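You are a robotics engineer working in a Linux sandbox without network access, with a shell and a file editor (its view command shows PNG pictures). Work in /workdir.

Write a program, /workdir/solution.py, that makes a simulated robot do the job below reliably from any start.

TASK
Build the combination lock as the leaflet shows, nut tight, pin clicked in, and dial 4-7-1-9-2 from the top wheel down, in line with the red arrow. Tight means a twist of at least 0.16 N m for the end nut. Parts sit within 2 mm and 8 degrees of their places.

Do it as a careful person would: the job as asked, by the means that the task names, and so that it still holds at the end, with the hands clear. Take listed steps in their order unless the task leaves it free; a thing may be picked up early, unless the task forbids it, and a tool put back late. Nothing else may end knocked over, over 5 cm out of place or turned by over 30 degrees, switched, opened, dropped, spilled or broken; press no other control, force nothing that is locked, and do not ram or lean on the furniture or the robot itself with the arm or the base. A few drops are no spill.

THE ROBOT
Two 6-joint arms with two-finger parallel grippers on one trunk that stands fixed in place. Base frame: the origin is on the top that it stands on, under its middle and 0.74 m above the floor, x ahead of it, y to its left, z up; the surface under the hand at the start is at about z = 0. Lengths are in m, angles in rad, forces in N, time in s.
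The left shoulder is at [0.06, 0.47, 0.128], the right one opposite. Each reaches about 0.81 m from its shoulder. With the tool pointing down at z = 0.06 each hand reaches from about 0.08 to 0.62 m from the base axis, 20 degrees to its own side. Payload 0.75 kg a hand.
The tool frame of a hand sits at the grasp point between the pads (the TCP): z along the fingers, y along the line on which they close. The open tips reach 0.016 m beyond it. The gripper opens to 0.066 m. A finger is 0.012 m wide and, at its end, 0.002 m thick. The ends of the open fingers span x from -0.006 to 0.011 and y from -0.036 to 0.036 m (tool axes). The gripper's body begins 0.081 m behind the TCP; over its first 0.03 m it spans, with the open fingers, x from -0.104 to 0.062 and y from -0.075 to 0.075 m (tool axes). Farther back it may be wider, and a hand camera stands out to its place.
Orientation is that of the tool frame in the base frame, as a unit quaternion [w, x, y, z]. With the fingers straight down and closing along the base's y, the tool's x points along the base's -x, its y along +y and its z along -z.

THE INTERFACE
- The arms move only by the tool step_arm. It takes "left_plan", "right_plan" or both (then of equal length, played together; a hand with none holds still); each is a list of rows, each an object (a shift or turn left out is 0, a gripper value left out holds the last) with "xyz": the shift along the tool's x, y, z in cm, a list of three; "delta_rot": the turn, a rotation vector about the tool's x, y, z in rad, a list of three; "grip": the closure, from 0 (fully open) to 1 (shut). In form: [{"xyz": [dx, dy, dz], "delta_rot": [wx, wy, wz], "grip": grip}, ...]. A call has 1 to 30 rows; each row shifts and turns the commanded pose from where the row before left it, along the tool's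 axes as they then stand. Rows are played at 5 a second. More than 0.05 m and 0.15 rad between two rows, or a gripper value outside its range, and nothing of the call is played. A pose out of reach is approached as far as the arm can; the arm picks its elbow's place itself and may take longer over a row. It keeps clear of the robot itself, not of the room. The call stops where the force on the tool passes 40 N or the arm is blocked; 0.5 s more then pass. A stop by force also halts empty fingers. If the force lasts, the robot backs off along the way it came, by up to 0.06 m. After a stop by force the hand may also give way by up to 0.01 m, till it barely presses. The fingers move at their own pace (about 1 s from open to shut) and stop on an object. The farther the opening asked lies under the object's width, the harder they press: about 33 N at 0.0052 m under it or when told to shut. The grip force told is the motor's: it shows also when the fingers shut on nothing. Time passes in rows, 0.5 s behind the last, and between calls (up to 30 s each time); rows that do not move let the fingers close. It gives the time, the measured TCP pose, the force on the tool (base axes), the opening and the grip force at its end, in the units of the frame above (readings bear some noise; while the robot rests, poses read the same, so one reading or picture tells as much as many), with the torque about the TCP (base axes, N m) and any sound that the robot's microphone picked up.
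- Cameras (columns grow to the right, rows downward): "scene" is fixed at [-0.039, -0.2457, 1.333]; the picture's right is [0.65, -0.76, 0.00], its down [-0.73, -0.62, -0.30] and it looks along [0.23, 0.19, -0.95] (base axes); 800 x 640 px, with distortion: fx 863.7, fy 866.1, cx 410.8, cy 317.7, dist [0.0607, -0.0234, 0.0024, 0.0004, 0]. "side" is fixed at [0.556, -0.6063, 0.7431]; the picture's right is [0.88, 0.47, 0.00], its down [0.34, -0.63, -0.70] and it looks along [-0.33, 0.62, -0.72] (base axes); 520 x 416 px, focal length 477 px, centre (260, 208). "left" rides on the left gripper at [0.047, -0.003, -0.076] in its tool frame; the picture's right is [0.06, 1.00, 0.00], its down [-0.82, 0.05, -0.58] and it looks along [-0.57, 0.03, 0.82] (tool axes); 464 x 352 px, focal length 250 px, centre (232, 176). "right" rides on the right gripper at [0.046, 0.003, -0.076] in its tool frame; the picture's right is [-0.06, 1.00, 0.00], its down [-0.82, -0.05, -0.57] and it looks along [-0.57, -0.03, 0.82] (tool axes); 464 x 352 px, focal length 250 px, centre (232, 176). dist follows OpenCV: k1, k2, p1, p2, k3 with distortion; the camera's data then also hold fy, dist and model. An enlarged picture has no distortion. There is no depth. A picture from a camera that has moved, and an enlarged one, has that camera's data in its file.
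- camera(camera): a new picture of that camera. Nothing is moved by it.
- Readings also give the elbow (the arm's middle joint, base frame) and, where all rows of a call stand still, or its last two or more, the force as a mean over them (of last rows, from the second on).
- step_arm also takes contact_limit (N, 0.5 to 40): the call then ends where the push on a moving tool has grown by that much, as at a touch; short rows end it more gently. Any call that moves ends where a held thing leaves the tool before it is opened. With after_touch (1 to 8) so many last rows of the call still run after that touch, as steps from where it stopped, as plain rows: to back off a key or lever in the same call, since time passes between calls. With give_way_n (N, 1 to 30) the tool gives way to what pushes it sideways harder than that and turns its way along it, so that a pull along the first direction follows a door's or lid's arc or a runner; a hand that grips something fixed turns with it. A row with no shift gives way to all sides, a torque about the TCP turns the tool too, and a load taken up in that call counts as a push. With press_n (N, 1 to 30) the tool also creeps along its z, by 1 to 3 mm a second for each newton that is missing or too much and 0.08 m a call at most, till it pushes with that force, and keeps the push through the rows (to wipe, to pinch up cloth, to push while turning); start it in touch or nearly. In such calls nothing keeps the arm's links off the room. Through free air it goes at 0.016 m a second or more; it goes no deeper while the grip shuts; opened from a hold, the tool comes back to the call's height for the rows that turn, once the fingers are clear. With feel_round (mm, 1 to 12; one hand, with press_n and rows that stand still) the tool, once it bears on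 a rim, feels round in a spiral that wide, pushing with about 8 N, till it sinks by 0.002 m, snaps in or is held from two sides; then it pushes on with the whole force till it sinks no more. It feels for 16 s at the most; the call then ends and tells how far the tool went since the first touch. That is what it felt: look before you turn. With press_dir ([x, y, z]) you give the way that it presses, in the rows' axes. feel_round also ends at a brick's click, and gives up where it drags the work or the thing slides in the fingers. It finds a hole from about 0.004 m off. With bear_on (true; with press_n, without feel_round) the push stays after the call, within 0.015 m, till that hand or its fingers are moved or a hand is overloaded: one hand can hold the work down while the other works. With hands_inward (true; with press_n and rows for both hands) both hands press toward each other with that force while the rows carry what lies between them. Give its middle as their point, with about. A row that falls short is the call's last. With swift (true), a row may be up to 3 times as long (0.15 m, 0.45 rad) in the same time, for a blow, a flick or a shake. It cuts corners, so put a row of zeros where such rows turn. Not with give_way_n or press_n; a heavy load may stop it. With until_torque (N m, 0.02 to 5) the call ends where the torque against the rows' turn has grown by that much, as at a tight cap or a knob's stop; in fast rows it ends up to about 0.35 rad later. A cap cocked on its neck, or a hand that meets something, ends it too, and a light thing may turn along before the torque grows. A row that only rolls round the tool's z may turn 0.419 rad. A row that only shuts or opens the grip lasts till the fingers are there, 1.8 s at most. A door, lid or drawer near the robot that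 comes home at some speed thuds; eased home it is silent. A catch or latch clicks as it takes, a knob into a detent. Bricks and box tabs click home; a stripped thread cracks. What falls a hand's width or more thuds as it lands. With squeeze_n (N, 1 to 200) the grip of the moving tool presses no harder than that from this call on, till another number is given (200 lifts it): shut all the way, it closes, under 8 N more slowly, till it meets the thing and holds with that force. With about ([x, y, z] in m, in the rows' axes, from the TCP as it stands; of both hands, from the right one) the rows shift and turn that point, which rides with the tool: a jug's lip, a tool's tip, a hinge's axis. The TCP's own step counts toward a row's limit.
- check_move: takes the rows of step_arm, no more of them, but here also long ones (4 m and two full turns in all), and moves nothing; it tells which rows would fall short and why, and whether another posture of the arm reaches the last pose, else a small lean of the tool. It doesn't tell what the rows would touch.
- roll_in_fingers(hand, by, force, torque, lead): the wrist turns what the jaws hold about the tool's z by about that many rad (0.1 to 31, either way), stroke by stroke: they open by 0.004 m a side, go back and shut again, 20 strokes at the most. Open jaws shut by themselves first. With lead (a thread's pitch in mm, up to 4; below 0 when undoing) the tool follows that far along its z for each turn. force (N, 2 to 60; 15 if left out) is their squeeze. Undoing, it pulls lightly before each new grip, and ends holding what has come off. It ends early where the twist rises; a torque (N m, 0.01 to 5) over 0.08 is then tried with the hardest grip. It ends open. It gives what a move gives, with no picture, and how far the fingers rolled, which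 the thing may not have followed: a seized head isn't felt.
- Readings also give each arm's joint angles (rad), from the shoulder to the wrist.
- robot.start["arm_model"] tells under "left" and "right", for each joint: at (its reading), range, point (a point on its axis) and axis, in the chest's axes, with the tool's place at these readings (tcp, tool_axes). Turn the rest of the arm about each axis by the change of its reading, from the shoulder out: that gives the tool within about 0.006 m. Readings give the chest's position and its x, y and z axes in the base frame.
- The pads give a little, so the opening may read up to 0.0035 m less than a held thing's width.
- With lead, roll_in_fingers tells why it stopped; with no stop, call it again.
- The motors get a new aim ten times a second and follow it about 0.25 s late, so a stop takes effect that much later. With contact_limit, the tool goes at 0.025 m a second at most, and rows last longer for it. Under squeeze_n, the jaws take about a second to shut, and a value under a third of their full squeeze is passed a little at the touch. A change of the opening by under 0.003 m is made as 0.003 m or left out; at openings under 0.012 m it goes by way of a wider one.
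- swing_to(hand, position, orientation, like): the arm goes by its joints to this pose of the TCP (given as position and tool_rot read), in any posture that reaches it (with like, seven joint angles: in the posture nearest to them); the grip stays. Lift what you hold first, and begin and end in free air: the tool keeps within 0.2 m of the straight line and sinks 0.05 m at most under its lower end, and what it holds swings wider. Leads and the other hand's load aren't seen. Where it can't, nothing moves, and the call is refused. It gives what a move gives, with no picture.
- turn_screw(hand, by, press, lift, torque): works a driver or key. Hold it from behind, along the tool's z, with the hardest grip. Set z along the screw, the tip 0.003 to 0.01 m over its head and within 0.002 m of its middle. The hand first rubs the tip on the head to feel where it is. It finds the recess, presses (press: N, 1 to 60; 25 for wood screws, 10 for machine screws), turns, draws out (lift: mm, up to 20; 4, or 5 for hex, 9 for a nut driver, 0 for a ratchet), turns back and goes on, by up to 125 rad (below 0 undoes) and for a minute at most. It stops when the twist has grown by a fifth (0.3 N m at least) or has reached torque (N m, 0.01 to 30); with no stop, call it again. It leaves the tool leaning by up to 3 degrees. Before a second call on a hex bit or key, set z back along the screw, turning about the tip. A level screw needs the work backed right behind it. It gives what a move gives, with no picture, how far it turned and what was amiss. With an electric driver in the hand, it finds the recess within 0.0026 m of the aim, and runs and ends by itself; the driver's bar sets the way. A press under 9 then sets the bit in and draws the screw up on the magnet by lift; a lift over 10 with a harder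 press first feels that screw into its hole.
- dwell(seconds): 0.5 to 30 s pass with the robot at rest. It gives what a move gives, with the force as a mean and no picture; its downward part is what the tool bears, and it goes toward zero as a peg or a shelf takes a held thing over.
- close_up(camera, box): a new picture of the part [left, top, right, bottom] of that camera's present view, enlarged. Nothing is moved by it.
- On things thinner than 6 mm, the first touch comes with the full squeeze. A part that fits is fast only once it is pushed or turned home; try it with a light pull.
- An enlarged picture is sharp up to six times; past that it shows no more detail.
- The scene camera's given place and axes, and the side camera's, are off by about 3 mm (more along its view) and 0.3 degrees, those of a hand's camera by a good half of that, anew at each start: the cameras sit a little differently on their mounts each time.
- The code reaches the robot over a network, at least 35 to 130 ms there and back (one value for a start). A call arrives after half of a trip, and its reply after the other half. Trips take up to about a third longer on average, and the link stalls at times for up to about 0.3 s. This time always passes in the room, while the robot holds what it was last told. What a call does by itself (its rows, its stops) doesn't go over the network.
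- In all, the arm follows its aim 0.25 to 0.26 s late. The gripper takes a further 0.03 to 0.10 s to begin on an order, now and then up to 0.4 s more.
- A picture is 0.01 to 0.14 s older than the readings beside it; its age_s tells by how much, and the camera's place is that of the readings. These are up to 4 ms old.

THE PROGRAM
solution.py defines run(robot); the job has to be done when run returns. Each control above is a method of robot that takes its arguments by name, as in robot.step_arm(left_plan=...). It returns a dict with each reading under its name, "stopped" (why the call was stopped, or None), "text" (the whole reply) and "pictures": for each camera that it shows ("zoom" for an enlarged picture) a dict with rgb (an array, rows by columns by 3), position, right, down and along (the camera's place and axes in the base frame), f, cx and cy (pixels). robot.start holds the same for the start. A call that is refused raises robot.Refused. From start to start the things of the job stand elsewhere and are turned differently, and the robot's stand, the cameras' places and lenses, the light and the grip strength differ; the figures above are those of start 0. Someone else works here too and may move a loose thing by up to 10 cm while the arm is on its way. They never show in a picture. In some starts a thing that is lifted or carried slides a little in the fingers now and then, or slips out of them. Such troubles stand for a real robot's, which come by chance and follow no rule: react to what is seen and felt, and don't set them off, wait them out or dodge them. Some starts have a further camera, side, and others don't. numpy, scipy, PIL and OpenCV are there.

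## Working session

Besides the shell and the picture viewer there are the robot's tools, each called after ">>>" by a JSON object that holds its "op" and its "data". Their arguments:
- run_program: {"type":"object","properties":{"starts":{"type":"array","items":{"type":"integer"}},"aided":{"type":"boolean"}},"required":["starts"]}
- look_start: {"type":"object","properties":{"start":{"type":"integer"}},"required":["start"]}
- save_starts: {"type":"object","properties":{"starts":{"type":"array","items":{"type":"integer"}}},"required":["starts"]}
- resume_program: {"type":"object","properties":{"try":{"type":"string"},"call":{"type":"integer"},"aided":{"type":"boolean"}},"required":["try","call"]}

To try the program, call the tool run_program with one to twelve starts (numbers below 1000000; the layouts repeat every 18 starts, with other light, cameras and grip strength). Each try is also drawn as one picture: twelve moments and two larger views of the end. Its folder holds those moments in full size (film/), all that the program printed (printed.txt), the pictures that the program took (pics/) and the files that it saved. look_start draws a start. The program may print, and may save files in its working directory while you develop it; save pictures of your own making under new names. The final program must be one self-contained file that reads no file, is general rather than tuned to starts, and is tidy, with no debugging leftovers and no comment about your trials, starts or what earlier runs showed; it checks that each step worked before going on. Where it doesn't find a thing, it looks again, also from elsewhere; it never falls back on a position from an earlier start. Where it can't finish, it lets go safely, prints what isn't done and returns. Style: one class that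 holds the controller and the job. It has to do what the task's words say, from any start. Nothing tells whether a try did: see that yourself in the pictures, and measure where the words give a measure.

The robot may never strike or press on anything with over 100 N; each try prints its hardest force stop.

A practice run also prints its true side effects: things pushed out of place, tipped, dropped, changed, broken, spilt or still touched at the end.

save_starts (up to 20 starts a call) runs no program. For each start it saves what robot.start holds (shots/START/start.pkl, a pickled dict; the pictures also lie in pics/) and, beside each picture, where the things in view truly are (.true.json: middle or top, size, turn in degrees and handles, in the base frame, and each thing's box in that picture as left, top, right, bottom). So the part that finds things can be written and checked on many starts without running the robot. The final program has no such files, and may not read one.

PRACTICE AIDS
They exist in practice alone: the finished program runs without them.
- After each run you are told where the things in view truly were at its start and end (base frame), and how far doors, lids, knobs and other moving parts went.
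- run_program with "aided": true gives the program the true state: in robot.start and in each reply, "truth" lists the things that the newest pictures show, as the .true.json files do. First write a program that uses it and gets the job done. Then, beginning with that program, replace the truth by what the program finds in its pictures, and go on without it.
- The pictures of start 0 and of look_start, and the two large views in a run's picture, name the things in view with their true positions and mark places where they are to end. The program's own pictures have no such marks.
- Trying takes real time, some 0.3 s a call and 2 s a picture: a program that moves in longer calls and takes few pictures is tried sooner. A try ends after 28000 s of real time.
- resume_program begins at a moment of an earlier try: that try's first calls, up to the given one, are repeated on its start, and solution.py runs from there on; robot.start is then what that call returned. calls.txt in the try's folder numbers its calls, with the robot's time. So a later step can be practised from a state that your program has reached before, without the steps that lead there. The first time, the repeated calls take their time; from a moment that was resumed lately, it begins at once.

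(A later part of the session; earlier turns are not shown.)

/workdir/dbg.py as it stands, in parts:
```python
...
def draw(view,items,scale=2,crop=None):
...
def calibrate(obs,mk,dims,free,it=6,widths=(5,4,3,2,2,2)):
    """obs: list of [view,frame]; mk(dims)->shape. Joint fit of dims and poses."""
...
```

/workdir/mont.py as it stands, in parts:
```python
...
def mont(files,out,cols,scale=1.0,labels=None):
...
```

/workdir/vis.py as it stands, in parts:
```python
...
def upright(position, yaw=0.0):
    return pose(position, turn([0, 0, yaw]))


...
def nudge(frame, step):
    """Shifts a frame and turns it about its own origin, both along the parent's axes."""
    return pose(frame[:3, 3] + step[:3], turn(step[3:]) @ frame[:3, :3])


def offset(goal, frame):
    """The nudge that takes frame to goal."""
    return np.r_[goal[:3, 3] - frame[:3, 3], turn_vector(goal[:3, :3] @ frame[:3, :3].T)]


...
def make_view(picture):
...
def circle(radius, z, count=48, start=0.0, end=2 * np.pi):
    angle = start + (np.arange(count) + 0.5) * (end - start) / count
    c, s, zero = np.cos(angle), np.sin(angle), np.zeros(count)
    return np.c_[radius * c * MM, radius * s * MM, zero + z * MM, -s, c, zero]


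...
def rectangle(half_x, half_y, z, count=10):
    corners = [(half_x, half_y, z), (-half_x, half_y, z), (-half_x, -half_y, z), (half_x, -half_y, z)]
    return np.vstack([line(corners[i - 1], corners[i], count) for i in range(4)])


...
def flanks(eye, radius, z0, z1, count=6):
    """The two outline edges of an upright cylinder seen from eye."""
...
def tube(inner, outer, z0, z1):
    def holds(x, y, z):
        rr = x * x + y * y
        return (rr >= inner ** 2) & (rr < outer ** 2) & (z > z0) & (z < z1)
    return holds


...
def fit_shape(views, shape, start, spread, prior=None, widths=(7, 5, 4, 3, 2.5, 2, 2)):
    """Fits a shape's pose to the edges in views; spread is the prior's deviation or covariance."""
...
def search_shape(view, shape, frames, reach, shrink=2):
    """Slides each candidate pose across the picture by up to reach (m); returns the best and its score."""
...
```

```bash
cd /workdir && cat cal3.py cal4.py dbg.py mont.py; cat shots/0/pics/*scene*.true.json | head -80; ls shots/0 shots/0/pics
```

```text
from cal1 import *
from base import Kin,J6,quat
d,Fs=pickle.load(open('v/lockcal.pkl','rb'))
st=pickle.load(open('shots/0/start.pkl','rb'));K=Kin(st['arm_model']['right'],np.array([0,0,.128]));h='right'
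S=[L[i-2][3] for i,e in enumerate(L) if e[0]=='pic' and e[2]=='lock'][:29]
A=[];b=[]
for s,F in zip(S,Fs):
    q=np.array(s[h+'_joint angles'])[J6];p,R,J=K.fk(q);x=np.array([0.368,-0.03,0.08])
    J2=J.copy();J2[:3]+=np.cross(J[3:].T,x-p).T
    Rt=np.vstack([R,np.zeros((3,3))]);Rr=np.vstack([np.cross(R.T,x-p).T,R])
    A.append(np.c_[J2,np.eye(6)[:,:3],Rt,Rr[:,:2],J2[:,1]*np.sin(q[1]),J2[:,2]*np.cos(q[1]+q[2]-.2)]);b.append(np.r_[x-carry(F,[0,0,0.08]),-turn_vector(F[:3,:3])])
A=np.array(A);b=np.array(b);W=np.array([1e3]*3+[300]*3)
for n,cols in(('joints',range(6)),('+xyz',range(9)),('+mount',range(14)),('+sag',range(16))):
    cols=list(cols);a=(A[:,:,cols]*W[:,None]).reshape(-1,len(cols));sd=np.array([.05]*6+[.005]*3+[.002]*3+[.01]*2+[.03]*2)[cols]
    x=np.linalg.solve(a.T@a+np.diag(sd**-2),a.T@(b*W).ravel());r=b-A[:,:,cols]@x
    print(n,(x*1e3).round(1),'res',(r.std(0)*[1e3,1e3,1e3,57.3,57.3,57.3]).round(2))
print((r*[1e3,1e3,1e3,57.3,57.3,57.3]).round(1))
from dbg import *
from base import quat
def mkf(gap):
  def mk(d):
    def shape(eye):
        C=[]
        for s in(1,-1):
            g=gap/2
            C+=[line((d['xa']-1,s*g,d['z']),(d['xb']+1,s*g,d['z']),8),
                line((d['xb'],s*g,d['z']),(d['xb2'],s*(g+d['y2']),-25),16),
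                line((d['xa'],s*(g+d['y3']),d['z']),(d['xa2'],s*(g+d['y4']),-15),16)]
        return np.vstack(C),[]
    return shape
  return mk
d=dict(xa=6,xb=-6,z=16,xb2=-12,y2=0.5,y3=1,xa2=12,y4=14)
L=pickle.load(open('runs/005_start0/log.pkl','rb'))
I=[i for i,e in enumerate(L) if e[0]=='pic' and e[2]=='grip']
V=[]
for i,g in zip([I[0]-4]+I,(66,33,16,0)):
    e=L[i];s=[x for x in L[:i] if x[0]=='move'][-1][3];v=make_view(e[3]);T=pose(s['left_position'],quat(s['left_tool_rot']));v.frame=invert(T)@v.frame;V.append((v,g))
# hand-picked corners (px in the 1.6x montage)
def ray(v,u): return v.frame[:3,:3]@np.r_[(np.array(u)/1.6-.5-v.centre)/v.focal,1]
def tri(obs):
    A=np.zeros((3,3));b=np.zeros(3)
    for v,u,y in obs:
        r=unit(ray(v,u));M=np.eye(3)-np.outer(r,r);A+=M;b+=M@(v.frame[:3,3]-[0,y*MM,0])
    return np.linalg.solve(A,b)*1e3
print('A',tri([(V[0][0],(228,753-563),-33),(V[1][0],(297,194),-16.5),(V[3][0],(1108-742,198),0),(V[1][0],(434,202),16.5),(V[0][0],(501,769-563),33)]))
print('B',tri([(V[0][0],(234,789-563),-33),(V[1][0],(299,230),-16.5),(V[1][0],(429,237),16.5),(V[0][0],(492,804-563),33)]))
print('outer kink L',tri([(V[1][0],(40,268),-16.5),(V[3][0],(935-742,272),0)]),'R',tri([(V[1][0],(672,298),16.5),(V[3][0],(1275-742,289),0)]))
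from scipy.optimize import least_squares
def dist(v,a,b,u):
    p=project(v,np.array([a,b])*MM);t=unit(p[1]-p[0]);return np.cross(np.r_[t,0],np.r_[np.array(u)/1.6-.5-p[0],0])[2]
def res(x):
    r=[]
    for k,s,u in((0,-1,(95,562)),(0,1,(602,562)),(1,-1,(205,562)),(1,1,(498,562)),(3,-1,(1058-742,562)),(3,1,(1130-742,562))):
        g=V[k][1]/2;r.append(dist(V[k][0],(-6,s*g,16),(x[0],s*(g+x[1])+x[4],-25),u))
    for k,s,u in((0,-1,(0,802-563)),(0,1,(741,840-563)),(1,-1,(40,268)),(1,1,(672,298)),(3,-1,(935-742,272)),(3,1,(1275-742,289))):
        g=V[k][1]/2;r.append(dist(V[k][0],(6,s*(g+.5),16),(x[2],s*(g+x[3])+x[4],-15),u))
    return r
r=least_squares(res,[-12,.5,12,14,0]);print(r.x,r.fun)
d.update(xb2=r.x[0],y2=r.x[1],xa2=r.x[2],y4=r.x[3],y3=.5)
obs=[]
for i in list(range(18)):
    s=pickle.load(open(f'shots/{i}/start.pkl','rb'))
    for h in('left','right'):
        v=make_view(s['pictures'][h]);v.frame=invert(pose(s[h+'_position'],quat(s[h+'_tool_rot'])))@v.frame
        F,sc=search_shape(v,mkf(66)(d),[np.eye(4)],0.006,1)
        f=fit_shape([v],mkf(66)(d),F,[.003]*3+[.004]*3,prior=np.eye(4));obs.append([v,f.frame]);print(i,h,'%.2f'%f.support,(offset(f.frame,np.eye(4))*1e3).round(1),(v.frame[:3,3]*1e3).round(1))
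O=np.array([offset(F,np.eye(4)) for v,F in obs])*1e3;print(O.mean(0),O.std(0))
mont([draw(v,[(mkf(66)(d),F)],2) for v,F in obs[:2]]+[draw(v,[(mkf(g)(d),fit_shape([v],mkf(g)(d),np.eye(4),[.003]*3+[.004]*3).frame)],2) for v,g in V[1::2]],'v/a.png',2,.8)
from vis import *
import pickle,glob,json
from mont import mont
np.set_printoptions(precision=3,suppress=True,linewidth=200)
def draw(view,items,scale=2,crop=None):
    im=(255*(view.rgb[...,::-1]/255.)**0.65).astype(np.uint8);im=cv2.resize(im,None,fx=scale,fy=scale,interpolation=cv2.INTER_CUBIC)
    im[cv2.resize(view.free,None,fx=scale,fy=scale,interpolation=0)==0,0]=110
    allp=[]
    for k,(shape,frame) in enumerate(items):
        _,px,_=outline(view,shape,frame);allp.append(px)
        for p in px: cv2.circle(im,tuple(np.round(np.clip(((p+.5)*scale-.5)*16,-1e6,1e6)).astype(int)),14,[(0,0,255),(0,255,0),(255,0,255),(0,255,255)][k%4],-1,cv2.LINE_AA,4)
    if crop:
        c=((allp[0].min(0)+allp[0].max(0))/2*scale);im=cv2.getRectSubPix(im,(crop,crop),tuple(np.round(c).tolist()))
    return im
def calibrate(obs,mk,dims,free,it=6,widths=(5,4,3,2,2,2)):
    """obs: list of [view,frame]; mk(dims)->shape. Joint fit of dims and poses."""
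    for w in widths:
        H=np.eye(len(free))*0.05;g=np.zeros(len(free));st=[]
        for o in obs:
            v,F=o;eye=carry(invert(F),v.frame[:3,3]);C,S=mk(dims)(eye);vis=unhidden(C,S,eye)
            P=carry(F,C[vis,:3]);px=project(v,P);al=unit(project(v,carry(F,C[vis,:3]+1e-4*C[vis,3:]))-px);n=al[:,::-1]*[1,-1]
            ok=in_sight(v,px);m,s=find_edges(v,px,n,w);W=ok*np.clip((s-.1)/.3,0,1)/(1+(m/(.3*w))**2)**2
            A=pixel_jacobian(v,P,F[:3,3],n);B=[]
            for k in free:
                d=dict(dims);d[k]+=0.01;B.append(np.sum((project(v,carry(F,mk(d)(eye)[0][vis,:3]))-px)*n,1)/0.01)
            B=np.array(B).T;Ai=np.linalg.inv(A.T@(A*W[:,None])+np.diag([1e4]*3+[1e3]*3));AB=A.T@(B*W[:,None]);Am=A.T@(W*m)
            H+=B.T@(B*W[:,None])-AB.T@Ai@AB;g+=B.T@(W*m)-AB.T@Ai@Am;st.append((Ai,AB,Am))
        x=np.linalg.solve(H,g)
        for k,dx in zip(free,x): dims[k]+=dx
        for o,(Ai,AB,Am) in zip(obs,st): o[1]=nudge(o[1],Ai@(Am-AB@x))
    sd=np.sqrt(np.diag(np.linalg.inv(H)))
    print(' '.join(f'{k}={dims[k]:.2f}({s:.2f})' for k,s in zip(free,sd)))
import sys,cv2,numpy as np
def mont(files,out,cols,scale=1.0,labels=None):
    ims=[cv2.imread(f) if isinstance(f,str) else f for f in files]
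    ims=[cv2.resize(i,None,fx=scale,fy=scale,interpolation=cv2.INTER_AREA if scale<1 else cv2.INTER_CUBIC) for i in ims]
    h=max(i.shape[0] for i in ims);w=max(i.shape[1] for i in ims)
    rows=(len(ims)+cols-1)//cols
    M=np.zeros((rows*h,cols*w,3),np.uint8)
    for k,i in enumerate(ims):
        i=i.copy()
        if i.ndim==2: i=cv2.cvtColor(i,cv2.COLOR_GRAY2BGR)
        lab=labels[k] if labels else (files[k].split('/')[-1][:-4] if isinstance(files[k],str) else str(k))
        cv2.putText(i,lab,(3,14),0,0.45,(0,255,255),1)
        M[k//cols*h:k//cols*h+i.shape[0],k%cols*w:k%cols*w+i.shape[1]]=i
    cv2.imwrite(out,M)
if __name__=='__main__':
    mont(sys.argv[4:],sys.argv[1],int(sys.argv[2]),float(sys.argv[3]))
{"time_s": 0.0, "things": [{"name": "wheel hub", "centre": [0.322, 0.243, 0.006], "size": [0.03, 0.03, 0.011], "yaw": -57.0, "tilt": 0, "foot_top_z": [0.0, 0.011], "box": [321, 213, 339, 229]}, {"name": "number wheel", "centre": [0.407, 0.086, 0.004], "size": [0.034, 0.034, 0.008], "yaw": -135.0, "tilt": 0, "foot_top_z": [0.0, 0.009], "box": [424, 230, 444, 251]}, {"name": "wheel hub", "centre": [0.395, 0.234, 0.006], "size": [0.03, 0.03, 0.011], "yaw": 40.0, "tilt": 0, "foot_top_z": [0.0, 0.011], "box": [354, 185, 371, 202]}, {"name": "number wheel", "centre": [0.293, 0.079, 0.004], "size": [0.034, 0.034, 0.008], "yaw": -29.0, "tilt": 0, "foot_top_z": [0.0, 0.009], "box": [381, 282, 403, 304]}, {"name": "wheel hub", "centre": [0.278, 0.351, 0.006], "size": [0.03, 0.03, 0.011], "yaw": 167.0, "tilt": 0, "foot_top_z": [0.0, 0.011], "box": [256, 192, 274, 209]}, {"name": "number wheel", "centre": [0.358, -0.168, 0.004], "size": [0.034, 0.034, 0.008], "yaw": 96.0, "tilt": 0, "foot_top_z": [0.0, 0.009], "box": [525, 348, 548, 370]}, {"name": "wheel hub", "centre":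 [0.509, -0.063, 0.006], "size": [0.03, 0.03, 0.011], "yaw": 76.0, "tilt": 0, "foot_top_z": [0.0, 0.011], "box": [533, 244, 552, 261]}, {"name": "number wheel", "centre": [0.259, -0.339, 0.004], "size": [0.034, 0.034, 0.008], "yaw": -116.0, "tilt": 0, "foot_top_z": [0.0, 0.009], "box": [573, 466, 598, 489]}, {"name": "wheel hub", "centre": [0.294, -0.036, 0.006], "size": [0.03, 0.03, 0.011], "yaw": -96.0, "tilt": 0, "foot_top_z": [0.0, 0.011], "box": [438, 328, 456, 346]}, {"name": "number wheel", "centre": [0.286, -0.255, 0.004], "size": [0.034, 0.034, 0.008], "yaw": -62.0, "tilt": 0, "foot_top_z": [0.0, 0.009], "box": [541, 417, 564, 440]}, {"name": "thrust collar", "centre": [0.479, 0.088, 0.004], "size": [0.034, 0.034, 0.008], "yaw": 59.0, "tilt": 0, "foot_top_z": [0.0, 0.008], "box": [450, 200, 471, 220]}, {"name": "end nut", "centre": [0.323, 0.162, 0.005], "size": [0.03, 0.03, 0.01], "yaw": 141.0, "tilt": 0, "foot_top_z": [0.0, 0.01], "box": [357, 239, 375, 257]}, {"name": "locking pin", "centre": [0.403, -0.274, 0.044], "size": [0.018, 0.018, 0.075], "yaw": -86.0, "tilt": 0, "foot_top_z": [0.006, 0.081]}, {"name": "combination lock body", "centre": [0.368, -0.03, 0.063], "size": [0.034, 0.037, 0.105], "yaw": -90.0, "tilt": 0, "foot_top_z": [0.01, 0.115], "box": [463, 273, 486, 307]}, {"name": "pin stand", "centre": [0.403, -0.274, 0.017], "size": [0.06, 0.056, 0.034], "yaw": -86.0, "tilt": 0, "foot_top_z": [0.0, 0.034], "box": [623, 369, 638, 393]}, {"name": "combination lock leaflet", "centre": [0.649, -0.01, 0.133], "size": [0.42, 0.193, 0.265], "yaw": -89.0, "tilt": 0, "foot_top_z": [0.0, 0.265], "box": [438, -14, 752, 290]}]}shots/0:
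pics
start.pkl

shots/0/pics:
000_left.json
000_left.png
000_left.true.json
000_right.json
000_right.png
000_right.true.json
000_scene.json
000_scene.png
000_scene.true.json
000_side.json
000_side.png
000_side.true.json
```

View /workdir/start0/pics/000_scene.png

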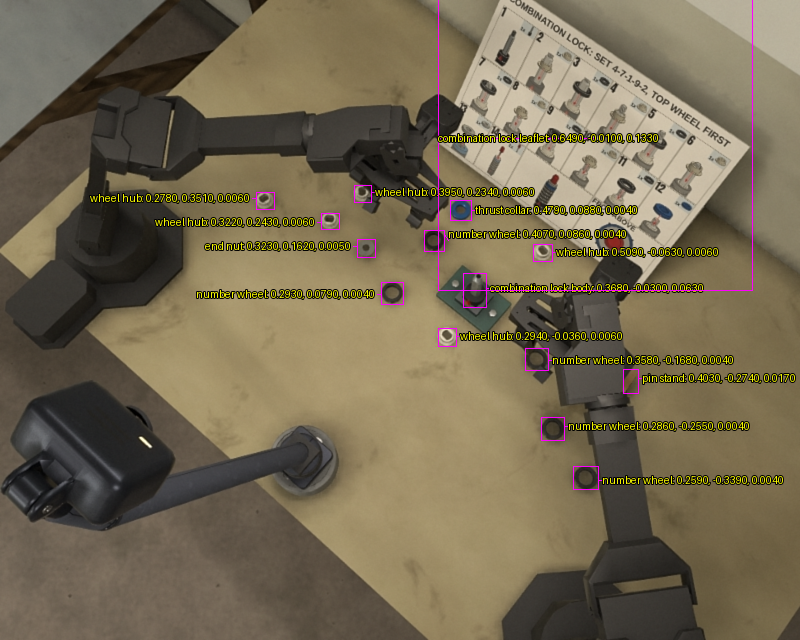

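View /workdir/start0/pics/000_side.png

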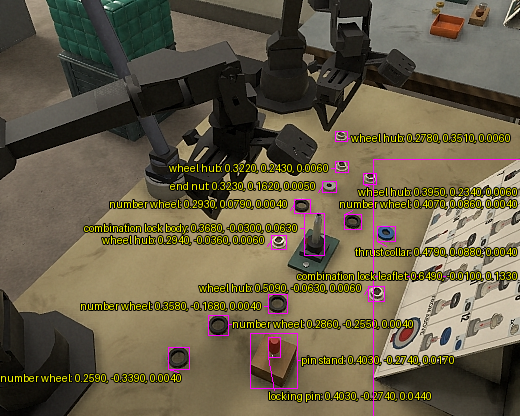

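```bash
cd /workdir && python3 -c "
import json,pickle,numpy as np
for i in range(18):
    T={}
    import glob
    th={}
    for f in glob.glob(f'shots/{i}/pics/*.true.json'):
        for t in json.load(open(f))['things']:
            th[(t['name'],tuple(t['centre']))]=t
    s=pickle.load(open(f'shots/{i}/start.pkl','rb'))
    ab={'wheel hub':'H','number wheel':'W','thrust collar':'C','end nut':'N','locking pin':'P','combination lock body':'L','pin stand':'S','combination lock leaflet':'F'}
    o=sorted([(ab.get(k[0],k[0]),k[1]) for k in th])
    print(i,'side' in s['pictures'],' '.join(f'{a}({int(c[0]*1e3)},{int(c[1]*1e3)})' for a,c in o if a!='S'))
s=pickle.load(open('shots/0/start.pkl','rb'));print(s['arm_model']['right']);print(s.keys())
"
```

```text
0 True C(479,88) F(649,-10) H(278,351) H(294,-36) H(322,243) H(395,234) H(509,-63) L(368,-30) N(323,162) P(403,-274) W(259,-339) W(286,-255) W(293,79) W(358,-168) W(407,86)
1 True C(235,179) F(587,68) H(194,34) H(278,506) H(356,18) H(440,122) H(503,388) L(317,120) N(239,372) P(360,-88) W(146,95) W(237,119) W(249,-162) W(256,-37) W(436,26)
2 True C(-20,283) F(488,38) H(106,62) H(217,322) H(249,164) H(335,175) H(340,255) L(218,20) N(17,145) P(229,-235) W(76,-19) W(147,-253) W(234,-134) W(289,-313) W(328,13)
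3 True C(246,-139) F(574,-145) H(253,-13) H(379,18) H(399,168) H(406,73) H(515,128) L(318,-130) N(342,85) P(381,-346) W(272,-544) W(331,-468) W(403,-456) W(415,-219) W(417,-42)
4 True C(332,21) F(553,-98) H(163,-10) H(175,171) H(232,10) H(380,-33) H(403,111) L(268,-80) N(200,101) P(245,-182) W(152,-312) W(160,-76) W(273,-447) W(311,-312) W(341,-126)
5 True C(205,123) F(390,51) H(-31,319) H(74,260) H(79,144) H(225,351) H(279,339) L(118,20) N(-85,70) P(128,-239) W(-68,-287) W(104,-143) W(178,-103) W(208,50) W(255,-251)
6 True C(470,-28) F(646,-46) H(294,221) H(342,343) H(383,75) H(453,135) H(522,240) L(368,-30) N(237,111) P(491,-257) W(168,-268) W(216,-403) W(259,-97) W(440,-121) W(503,-163)
7 True C(336,165) F(525,85) H(162,346) H(167,142) H(168,262) H(188,-1) H(371,29) L(268,70) N(310,408) P(372,-52) W(162,-187) W(167,-261) W(260,-45) W(284,-118) W(426,-196)
8 True C(410,-172) F(547,-126) H(12,128) H(97,109) H(175,-27) H(316,-17) H(336,68) L(268,-130) N(293,191) P(307,-299) W(161,-93) W(179,-177) W(226,-449) W(229,-245) W(347,-155)
9 True C(231,-115) F(487,40) H(41,203) H(174,305) H(292,217) H(322,-92) H(346,294) L(218,20) N(98,68) P(285,-238) W(-5,-147) W(70,-78) W(179,-245) W(280,146) W(299,47)
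10 True C(315,252) F(589,35) H(168,-25) H(277,347) H(384,149) H(404,261) H(449,348) L(318,20) N(280,-76) P(366,-220) W(89,-313) W(232,-247) W(411,-310) W(412,14) W(537,-288)
11 True C(376,351) F(590,20) H(170,43) H(228,138) H(287,145) H(346,131) H(423,122) L(318,20) N(313,215) P(317,-144) W(147,-45) W(208,-114) W(259,-325) W(305,-65) W(426,-36)
12 True C(167,-41) F(492,-132) H(85,-78) H(241,0) H(304,7) H(352,65) H(430,145) L(218,-130) N(151,132) P(309,-375) W(105,-168) W(129,-250) W(133,34) W(291,-273) W(310,-475)
13 True C(441,-42) F(593,-1) H(99,204) H(115,7) H(173,55) H(263,-62) H(352,270) L(318,-80) N(334,26) P(433,-148) W(197,-78) W(206,-221) W(255,7) W(307,-176) W(368,-351)
14 True C(172,44) F(594,-47) H(220,298) H(302,225) H(364,-142) H(421,-85) H(472,214) L(318,-30) N(277,113) P(420,-253) W(122,-23) W(200,-102) W(260,-272) W(368,80) W(435,-331)
15 True C(320,105) F(483,-57) H(132,219) H(184,380) H(258,183) H(313,366) H(464,198) L(218,20) N(175,296) P(326,-96) W(17,-232) W(161,-110) W(217,-332) W(275,-191) W(325,-5)
16 True C(208,-32) F(571,-84) H(135,-17) H(262,233) H(335,310) H(374,-174) H(398,83) L(318,-80) N(328,184) P(314,-310) W(174,-113) W(176,-371) W(182,-222) W(299,-197) W(317,26)
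17 True C(348,350) F(572,52) H(147,347) H(157,214) H(209,338) H(212,155) H(334,217) L(317,120) N(417,205) P(307,-77) W(138,8) W(237,91) W(281,-251) W(394,-91) W(412,-22)
{'at': [0.85957, 0.00017, 0.0, 1.4118, 0.00192, 1.74865, 0.85277], 'range': [[-3.05433, 3.05433], [-1.81514, 1.22173], [0.0, 0.0], [0.03491, 3.10669], [-3.05433, 3.05433], [-1.8326, 2.19911], [-3.05433, 3.05433]], 'point': [[0.06, -0.47, -0.048], [0.06, -0.47, 0.0], [0.06, -0.47, 0.0], [0.0989, -0.4248, 0.3], [0.2278, -0.2752, 0.3317], [0.2923, -0.2004, 0.3475], [0.2908, -0.2018, 0.2428]], 'axis': [[0.0, 0.0, 1.0], [-0.7576, 0.6527, 0.0], [0.0, 0.0, 0.0], [-0.7576, 0.6527, 0.0], [0.6445, 0.7481, 0.1582], [-0.7578, 0.6525, 0.0018], [-0.0138, -0.0132, -0.9998]], 'slides': [False, False, False, False, False, False, False], 'tcp': [0.2896, -0.2031, 0.1478], 'tool_axes': [[-0.9999, -0.0062, 0.0131], [-0.0064, 0.9999, -0.0131], [-0.013, -0.0132, -0.9998]]}
dict_keys(['stopped', 'text', 'time', 'left_position', 'left_tool_rot', 'left_contact_force', 'left_wrist_torque', 'left_finger_gap', 'left_grasp_force', 'left_joint angles', 'left_elbow', 'right_position', 'right_tool_rot', 'right_contact_force', 'right_wrist_torque', 'right_finger_gap', 'right_grasp_force', 'right_joint angles', 'right_elbow', 'chest position', 'chest axes', 'pictures', 'arm_model'])
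```

```bash
cd /workdir && cat e2.py e3.py an1.py; ls runs/*; head -c 5000 runs/004_start0/printed.txt
```

```text
def run(robot):
    d=Dev(robot);h='right';K=d.kin[h]
    d.move('left',[0.3,0.3,0.24])
    d.move(h,[0.34,-0.03,0.15],down())
    q0=K.ik(*d.cmd[h],d.q(h));print(q0,d.q(h),d.s[h+'_joint angles'])
    t=time.time();d.pic(h);print('pic',time.time()-t)
    t=time.time();d.zoom(h,[0.368,-0.03,0.05],2);print('pic',time.time()-t)
    for j in range(6):
        st=[0.002,0.002,0.002,0.005,0.005,0.005][j]
        for k in list(range(1,13))+list(range(11,-13,-1))+[0]:
            q=q0.copy();q[j]+=k*st
            d.play(h,[K.fk(q)[:2]])
            print(j,k,'cmd %.1f'%(k*st*1e3),((d.q(h)-q0)*1e3).round(1),d.s[h+'_contact_force'],d.s[h+'_wrist_torque'])
            if k in(12,-12): d.zoom(h,[0.368,-0.03,0.05],2,f'j{j}_{k}')
    d.save()
def run(robot):
    d=Dev(robot);rng=np.random.default_rng(0);B=np.array([0.368,-0.03,0.05])
    d.move('left',[0.25,0.4,0.24])
    h='right'
    for k in range(30):
        yaw=[0,.5,1,1.5,2,2.5,1.2,0.4,-.4,-1][k%10];pitch=[0,0.3,-0.2][k//10] 
        p=B+[rng.uniform(-.05,0.02),rng.uniform(-.06,.02),rng.uniform(.1,.13)]
        d.move(h,p,down(yaw,0) if k<10 else rv(np.array([0.8,-0.6,0])*pitch)@down(yaw))
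        d.pic(h,tag='full');d.zoom(h,B,1.8,'lock')
    d.move(h,[0.3,-0.15,0.17],down(0.5))
    for name,X in(('wheel',[0.358,-0.168,0.004]),('hub',[0.294,-0.036,0.006]),('wheel',[0.286,-0.255,0.004]),('wheel',[0.259,-0.339,0.004]),('pin',[0.403,-0.274,0.06])):
        X=np.array(X)
        for yaw,z in((0,0.07),(1.2,0.05),(2,0.04)):
            d.move(h,X+[0,0,z],down(yaw));d.pic(h,tag='full');d.zoom(h,X,2.5,name)
        d.move(h,X+[0,0,0.15],down(0.5))
    d.move(h,[0.25,-0.4,0.24],down())
    h='left'
    for name,X in(('nut',[0.323,0.162,0.005]),('hub',[0.322,0.243,0.006]),('collar',[0.479,0.088,0.004]),('wheel',[0.293,0.079,0.004])):
        X=np.array(X)
        d.move(h,X+[0,0,0.12],down(-0.5))
        for yaw,z in((-0.5,0.07),(-1.2,0.05),(-2,0.04)):
            d.move(h,X+[0,0,z],down(yaw));d.pic(h,tag='full');d.zoom(h,X,2.5,name)
        d.move(h,X+[0,0,0.12],down(-0.5))
    for g in(0.5,0.75,1):
        d.move(h,d.cmd[h][0],grip=g);d.pic(h,tag='grip');print(d.s[h+'_finger_gap'])
    d.save()
from base import *
st=pickle.load(open('shots/0/start.pkl','rb'));K=Kin(st['arm_model']['right'],np.array([0,0,.128]))
L=pickle.load(open('runs/004_start0/log.pkl','rb'));h='right'
M=[e for e in L if e[0]=='move' and e[1]==h]
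for i in list(range(0,16))+list(range(37,62,2))+list(range(190,208)):
    e=M[i];s=e[3];qr=np.array(s[h+'_joint angles'])[J6];qc=K.ik(*e[2],qr)
    print(i,((qc-qr)*1e3).round(0),((np.array(s[h+'_position'])-e[2][0])*1e3).round(1),((K.fk(qr)[0]-s[h+'_position'])*1e3).round(1),s[h+'_elbow'],s[h+'_contact_force'],s[h+'_wrist_torque'])
runs/002_start0:
calls.txt
film
film.png
pics
printed.txt
solution.py

runs/003_start0:
calls.txt
film
film.png
pics
printed.txt
solution.py

runs/004_start0:
calls.txt
film
film.png
log.pkl
pics
printed.txt
solution.py

runs/005_start0:
calls.txt
film
film.png
log.pkl
pics
printed.txt
solution.py

runs/006_start0:
calls.txt
film
film.png
out.txt
pics
printed.txt
solution.py

runs/007_start6:
calls.txt
film
film.png
log.pkl
out.txt
pics
printed.txt
solution.py
[1.004  0.6153 0.9184 0.0007 1.6083 1.0032] [0.9988 0.6273 0.8916 0.0014 1.6331 0.9981] [0.998, 0.625, 0.0, 0.894, 0.002, 1.63, 0.997]
pic 0.44275712966918945
pic 0.3417959213256836
0 1 cmd 2.0 [ -5.6  14.7 -31.9   1.8  25.5  -3.5] [-4.7, -7.6, -0.7] [-0.08, 0.07, 0.1]
0 2 cmd 4.0 [ -3.6  14.8 -32.5   1.2  23.2  -1.5] [-0.2, -1.6, 0.9] [-0.1, 0.09, 0.08]
0 3 cmd 6.0 [  1.7  13.9 -26.6  -3.8  15.    1.6] [3.8, 5.2, 2.9] [-0.05, 0.1, 0.02]
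0 4 cmd 8.0 [  3.   15.2 -26.9  -4.9  15.7   0.8] [3.2, 3.9, 2.1] [-0.07, 0.12, 0.0]
0 5 cmd 10.0 [  6.7  13.6 -21.7  -4.9  12.1  -1.5] [5.0, 6.7, 3.2] [0.01, 0.09, 0.09]
0 6 cmd 12.0 [  7.7  13.8 -21.7  -4.9  11.9   1.4] [4.0, 4.6, 2.8] [-0.07, 0.06, 0.1]
0 7 cmd 14.0 [  9.1  14.2 -19.7  -4.3  12.3   1. ] [5.2, 7.5, 2.9] [-0.08, 0.1, 0.12]
0 8 cmd 16.0 [ 12.1  15.2 -21.2  -4.2  12.8   3.9] [4.4, 4.9, 1.8] [-0.1, 0.06, 0.13]
0 9 cmd 18.0 [ 14.9  11.8 -15.3  -4.9   7.5   2.7] [4.1, 4.2, 1.9] [-0.11, 0.05, -0.06]
0 10 cmd 20.0 [ 15.8  13.7 -15.9  -4.9   6.2   3.6] [3.7, 3.3, 1.2] [0.02, 0.02, 0.0]
0 11 cmd 22.0 [ 18.3  14.5 -16.9  -4.2   9.2   2.1] [-0.6, -2.6, -1.1] [0.09, -0.04, 0.02]
0 12 cmd 24.0 [ 22.1  14.7 -17.   -5.9   8.    1.9] [3.3, 4.4, 2.8] [-0.09, 0.03, 0.06]
0 11 cmd 22.0 [ 21.2  13.6 -10.3  -4.2   3.5   1.1] [5.7, 8.4, 3.2] [-0.09, 0.09, 0.05]
0 10 cmd 20.0 [ 21.2  13.6 -10.3  -4.2   3.5   1.1] [1.8, 3.8, 0.7] [0.04, -0.01, -0.03]
0 9 cmd 18.0 [ 21.2  14.2 -11.5  -4.2   4.    1. ] [0.7, 0.2, 0.0] [-0.04, -0.01, -0.07]
0 8 cmd 16.0 [ 21.2  14.2 -11.5  -4.2   4.    1. ] [0.9, 0.4, -0.5] [-0.03, 0.0, -0.07]
0 7 cmd 14.0 [19.7 12.5 -8.2 -4.2  2.4  1.5] [0.4, 1.3, -1.1] [0.06, -0.04, 0.01]
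0 6 cmd 12.0 [ 19.4  13.5 -10.1  -4.6   7.9   1.3] [-5.1, -7.8, -4.0] [0.12, -0.08, 0.03]
0 5 cmd 10.0 [ 19.   14.3 -11.5  -3.6   6.8   0.8] [0.2, 1.4, 0.7] [-0.08, 0.05, 0.02]
0 4 cmd 8.0 [ 16.4  13.2 -13.   -3.6   9.4   2.3] [-6.2, -9.1, -4.0] [0.11, -0.07, -0.03]
0 3 cmd 6.0 [ 14.4  13.  -12.3  -4.7  10.5   2.2] [-3.8, -4.6, -1.9] [0.11, -0.06, 0.01]
0 2 cmd 4.0 [ 10.5  12.9 -14.2  -3.   13.5   2.4] [-6.4, -9.8, -3.4] [0.08, -0.09, -0.05]
0 1 cmd 2.0 [  9.8  12.9 -15.2  -3.   14.5   1.7] [-6.5, -9.3, -3.3] [0.07, -0.05, -0.05]
0 0 cmd 0.0 [  6.8  12.1 -17.4  -4.7  16.5   2.6] [-7.2, -10.6, -2.7] [0.09, -0.08, 0.01]
0 -1 cmd -2.0 [  2.7  12.9 -18.1  -4.7  16.4   2.5] [-6.3, -6.6, -2.5] [0.0, -0.02, -0.05]
0 -2 cmd -4.0 [  1.8  12.7 -17.8  -4.7  16.3   3.6] [-2.0, -3.1, 0.8] [-0.12, 0.02, -0.07]
0 -3 cmd -6.0 [ -1.9  13.5 -19.9  -4.3  13.1   1.9] [1.2, 4.7, 2.7] [-0.08, 0.02, 0.01]
0 -4 cmd -8.0 [ -2.1  12.7 -18.4  -4.3  12.5   1.7] [-2.9, -3.1, -1.3] [0.07, -0.1, 0.03]
0 -5 cmd -10.0 [ -3.8  13.  -15.6  -4.3   9.4   4. ] [4.2, 7.6, 3.6] [-0.13, 0.04, 0.01]
0 -6 cmd -12.0 [ -6.   14.9 -18.4  -4.3  10.2   1.8] [1.1, 3.5, 0.1] [-0.08, -0.01, 0.02]
0 -7 cmd -14.0 [ -8.5  15.  -18.8  -4.3  10.5   1.3] [1.8, 3.7, 1.7] [-0.03, -0.01, -0.04]
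0 -8 cmd -16.0 [-10.5  14.2 -17.1  -4.3   9.6   1.3] [1.6, 3.6, 1.1] [-0.04, -0.04, -0.12]
0 -9 cmd -18.0 [-11.7  15.8 -20.5  -6.   10.4   4. ] [3.2, 6.4, 3.0] [-0.09, 0.04, 0.01]
0 -10 cmd -20.0 [-14.2  13.1 -10.8  -4.3   4.4   1.7] [4.1, 7.3, 1.4] [-0.09, 0.0, -0.02]
0 -11 cmd -22.0 [-17.   12.4  -4.2  -3.7   1.3   2.8] [5.6, 11.1, 2.2] [-0.12, 0.05, -0.07]
0 -12 cmd -24.0 [-18.8  14.2  -6.1  -4.8   3.    3. ] [2.9, 6.7, 2.7] [-0.07, -0.04, -0.13]
0 0 cmd 0.0 [-2.5 13.8 -5.7 -4.1  5.8  3.3] [1.8, 1.5, -0.3] [0.06, -0.16, 0.01]
1 1 cmd 2.0 [-2.1 13.7 -5.5 -4.1  5.7  1.8] [2.3, 3.9, 0.1] [-0.13, 0.04, 0.06]
1 2 cmd 4.0 [-1.7 14.3 -6.9 -4.8  3.8  2.1] [4.8, 6.9, 2.0] [-0.11, 0.02, 0.02]
1 3 cmd 6.0 [-2.2 14.  -6.3 -3.7  1.9  1.6] [2.3, 3.3, 1.1] [-0.12, 0.05, 0.02]
1 4 cmd 8.0 [-2.3 14.7 -7.5 -2.5  7.9  1.6] [-6.6, -10.1, -3.2] [0.08, -0.08, 0.0]
1 5 cmd 10.0 [-2.6 14.5 -7.2 -1.4  6.1 -0.6] [0.1, 0.5, 1.1] [-0.12, 0.02, -0.01]
1 6 cmd 12.0 [-2.2 14.  -6.3 -2.   2.9 -0.3] [1.9, 2.5, 2.8] [-0.14, 0.02, 0.02]
1 7 cmd 14.0 [-1.7 14.2 -5.8 -3.7  1.1  2.2] [1.8, 3.6, 3.0] [-0.14, 0.01, -0.02]
1 8 cmd 16.0 [-2.  14.5  1.1 -2.  -5.   1.9] [2.5, 3.8, 2.7] [-0.12, -0.01, -0.02]
1 9 cmd 18.0 [-1.6 17.   3.4  0.5  1.2  4.4] [-7.9, -11.8, -3.4] [0.09, -0.14, -0.04]
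1 10 cmd 20.0 [-1.9 19.3 -0.6  1.1  5.6  4.1] [-6.6, -9.8, -1.0] [-0.08, -0.07, 0.02]
1 11 cmd 22.0 [-1.1 19.8 -0.4 -2.3  2.8  2.8] [-4.6, -8.7, -1.0] [0.14, -0.03, -0.02]
1 12 cmd 24.0 [-1.  20.6 -0.4 -4.4  5.4  4.9] [-3.1, -4.5, -0.4] [-0.04, 0.11, 0.02]
1 11 cmd 22.0 [-1.  20.6 -0.4 -4.4  5.4  4.9] [-4.8, -6.7, -1.8] [0.13, 0.0, -0.01]
1 10 cmd 20.0 [-1.3 19.3  1.9 -3.8  7.2  4.6] [-5.5, -8.8, -1.3] [-0.03, 0.04, 0.03]
1 9 cmd 18.0 [-1.7 20.1 -0.6 -2.8  7.1  2.2] [-6.4, -11.5, -3.0] [0.07, -0.1, 0.01]
1 8 cmd 16.0 [-1.7 19.5  0.6 -2.8  6.6  2.3] [-3.3, -5.6, -1.6] [0.11, -0.12, -0.01]
1 7 cmd 14.0 [-1.8 19.2 -5.7 -2.8 13.1  2.1] [-6.9, -10.5, -3.3] [0.08, -0.05, -0.03]
1 6 cmd 12.0 [-1.  20.4 -7.9 -4.6  5.9  4.8] [3.2, 5.3, 2.2] [-0.1, 0.11, 0.05]
1 5 cmd 10.0 [-1.  20.4 -7.9 -4.6  5.9  4.8] [1.0, 
```

```bash
cd /workdir && python3 -c "
import pickle
d,_=pickle.load(open('v/lockcal.pkl','rb'));print({k:round(v,2) for k,v in d.items()})
L=pickle.load(open('runs/005_start0/log.pkl','rb'))
P=[e for e in L if e[0]=='pic']
print({k:v for k,v in P[1][3].items() if k!='rgb'})
print([ (i,e[2]) for i,e in enumerate([e for e in P if e[2] not in('full','lock')])])
from mont import mont
S=[e for e in P if e[2]=='pin']
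F=[e for e in P if e[2]=='lock']
mont([e[3]['rgb'][...,::-1].copy() for e in S]+[F[0][3]['rgb'][...,::-1].copy(),F[10][3]['rgb'][...,::-1].copy(),P[0][3]['rgb'][...,::-1].copy()],'v/a.png',3,1.2)
"; tail -30 runs/007_start6/out.txt | cut -c1-400
```

```text
{'px': np.float64(33.95), 'py': np.float64(51.97), 'pz': np.float64(11.83), 'pb': np.float64(3.17), 's': np.float64(22.36), 'sz': np.float64(23.82), 'br': np.float64(16.75), 'bz': np.float64(43.19), 'hr': np.float64(3.6), 'tz': 115, 'tr': np.float64(5.83), 'tc': np.float64(1.03), 'sr': np.float64(8.0), 'thr': np.float64(5.82), 'sf': np.float64(6.08), 'shz': np.float64(98.95), 'ax': np.float64(20.37), 'aw': np.float64(5.24), 'az0': np.float64(27.34), 'az1': np.float64(41.77)}
{'position': array([ 0.3214, -0.0685,  0.2292]), 'right': array([ 0.0589,  0.9983, -0.0067]), 'down': array([ 0.8218, -0.0447,  0.568 ]), 'along': array([ 0.5666, -0.0391, -0.823 ]), 'f': 450.2, 'cx': 114.7, 'cy': 316.7, 'age_s': 0.107}
[(0, 'wheel'), (1, 'wheel'), (2, 'wheel'), (3, 'hub'), (4, 'hub'), (5, 'hub'), (6, 'wheel'), (7, 'wheel'), (8, 'wheel'), (9, 'wheel'), (10, 'wheel'), (11, 'wheel'), (12, 'pin'), (13, 'pin'), (14, 'pin'), (15, 'nut'), (16, 'nut'), (17, 'nut'), (18, 'hub'), (19, 'hub'), (20, 'hub'), (21, 'collar'), (22, 'collar'), (23, 'collar'), (24, 'wheel'), (25, 'wheel'), (26, 'wheel'), (27, 'grip'), (28, 'grip'), (29, 'grip')]
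[0.08, -0.02, 0.016] 0.5 every row is in reach ['stopped', 'text', 'every row is in reach', 'pictures']
[0.08, -0.02, 0.016] 1.57 right hand would fall short: row 2 (row 2: the arm would meet the robot's body; short by 0.007 m and 0.0 rad; no clear posture reaches the last pose from here; it does with the tool turned by [-0.192, 0.192, 0.0] rad about the base axes) ['stopped', 'text', 'right hand would fall short', 'pictures']
[0.12, 0.02, 0.1] 0 every row is in reach ['stopped', 'text', 'every row is in reach', 'pictures']
[0.12, 0.02, 0.1] 1.57 every row is in reach ['stopped', 'text', 'every row is in reach', 'pictures']
[-0.01, -0.15, 0.016] 1.57 every row is in reach ['stopped', 'text', 'every row is in reach', 'pictures']
[0.5, 0.1, 0.1] 0 right hand would fall short: row 1, 2 (row 1: the arm is stretched; short by 0.193 m and 0.436 rad; no clear posture reaches the last pose from here) ['stopped', 'text', 'right hand would fall short', 'pictures']
[0.18, -0.37, 0.016] 0 every row is in reach ['stopped', 'text', 'every row is in reach', 'pictures']
far [ 0.3524 -0.019   0.2155] cmd [0.45 0.06 0.2 ] [-4.8, -6.0, -3.0] {'stopped': None, 'time': 36.1, 'stops so far': '1, the hardest at 48 N'}
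time: 36.1
left_position: [0.2487, 0.4991, 0.2415]
left_tool_rot: [-0.004, 0.004, 1.0, 0.0]
left_contact_force: [0.1, -0.8, 0.4]
left_wrist_torque: [0.08, -0.05, -0.02]
left_finger_gap: 0.0659
left_grasp_force: 0.1
left_joint angles: [-0.154, -0.552, 0.0, 2.033, 0.0, 1.667, -0.162]
left_elbow: [-0.0449, 0.454, 0.4151]
right_position: [0.3524, -0.019, 0.2155]
right_tool_rot: [0.01, -0.433, 0.901, 0.007]
right_contact_force: [-4.8, -6.0, -3.0]
right_wrist_torque: [0.04, -0.12, -0.12]
right_finger_gap: 0.0
right_grasp_force: 0.0
right_joint angles: [0.995, 0.841, 0.0, 0.278, 0.002, 2.002, 0.099]
right_elbow: [0.2031, -0.2491, 0.284]
right hand out of reach, approached as far as the arm can: row 8 (row 8: the arm is stretched; short by 0.017 m and 0.0 rad)
right joints allow a turn about the tool's z of: [2.967, -3.142]
chest position: [0.0001, -0.0, 0.1279]
chest axes: [[1.0, 0.0, 0.0], [0.0, 1.0, 0.0], [0.0, 0.0, 1.0]]
stops so far: 1, the hardest at 48 N
```

View /workdir/v/a.png

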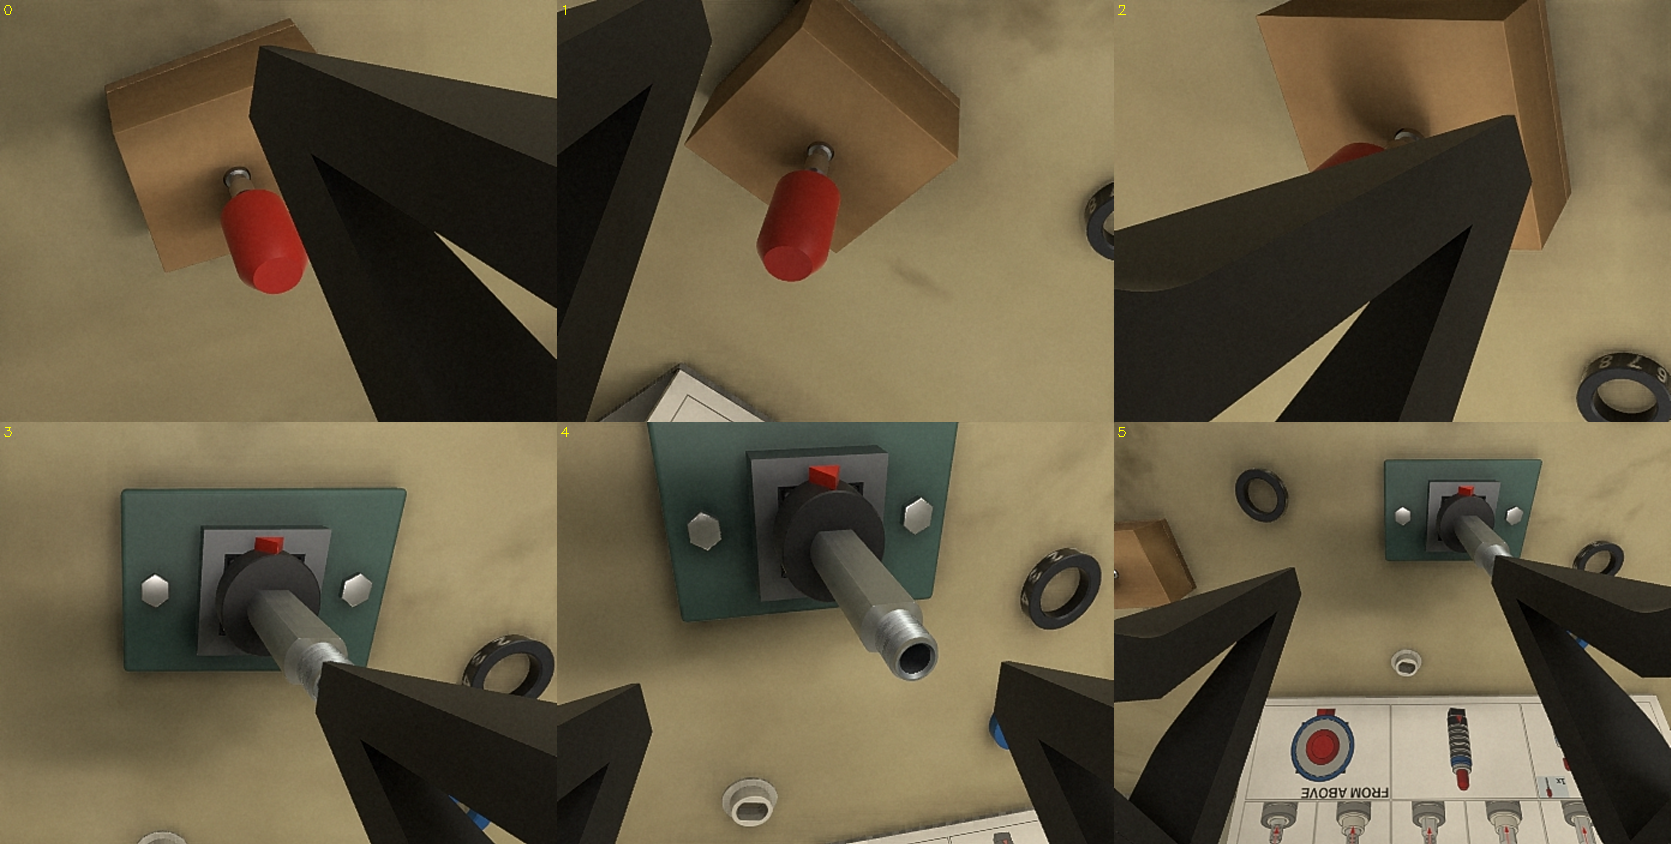

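```bash
cd /workdir && cat > cal5.py <<'EOF'
from dbg import *
L=pickle.load(open('runs/005_start0/log.pkl','rb'))
S=[e for e in L if e[0]=='pic' and e[2]=='pin']
def mk(d):
    def shape(eye):
        C=[circle(d['tr'],75,24),circle(d['r'],d['z1'],32),circle(d['r'],d['z0'],32),flanks(eye,d['r'],d['z0']+1,d['z1']-1,10),flanks(eye,d['sr'],29,44,8),
           rectangle(d['a'],d['b'],28,12)]
        return np.vstack(C),[tube(0,d['r']-.3,d['z0'],d['z1']),tube(0,d['tr'],d['z1'],74.8)]
    return shape
d=dict(tr=6,r=9,z1=68,z0=47,sr=3.2,a=30,b=28)
obs=[]
for e in S[:2]:
    v=make_view(e[3]);v.free[cv2.dilate((v.rgb.max(2)<60).astype(np.uint8),np.ones((7,7)))>0]=0;F0=upright([.403,-.274,.006])
    F,sc=search_shape(v,mk(d),[nudge(F0,np.r_[0,0,z,0,0,a]) for a in np.radians([-86,4,-90,0,-82,8]) for z in(0,-.007,.007)],0.03,3)
    f=fit_shape([v],mk(d),F,[.01]*3+[.08]*3,widths=(10,8,7,5,4,3));print(sc,f.support,offset(f.frame,F0));obs.append([v,f.frame])
for k in range(2): calibrate(obs,mk,d,['tr','z1','z0','sr','a','b'],widths=(8,6,5,4,3,2))
mont([draw(v,[(mk(d),F)],2) for v,F in obs],'v/a.png',2,.9)
EOF
python3 cal5.py
```

```text
0.21036607 0.6864568748306937 [ 0.006 -0.004  0.     0.021 -0.029 -1.564]
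0.29979375 0.7399442575610521 [ 0.004 -0.004 -0.001  0.014 -0.025 -1.554]
tr=6.06(0.08) z1=69.73(0.27) z0=48.57(0.28) sr=3.45(0.21) a=30.40(0.27) b=28.52(0.23)
tr=6.06(0.08) z1=69.80(0.25) z0=48.56(0.28) sr=3.45(0.21) a=30.39(0.27) b=28.53(0.22)
```

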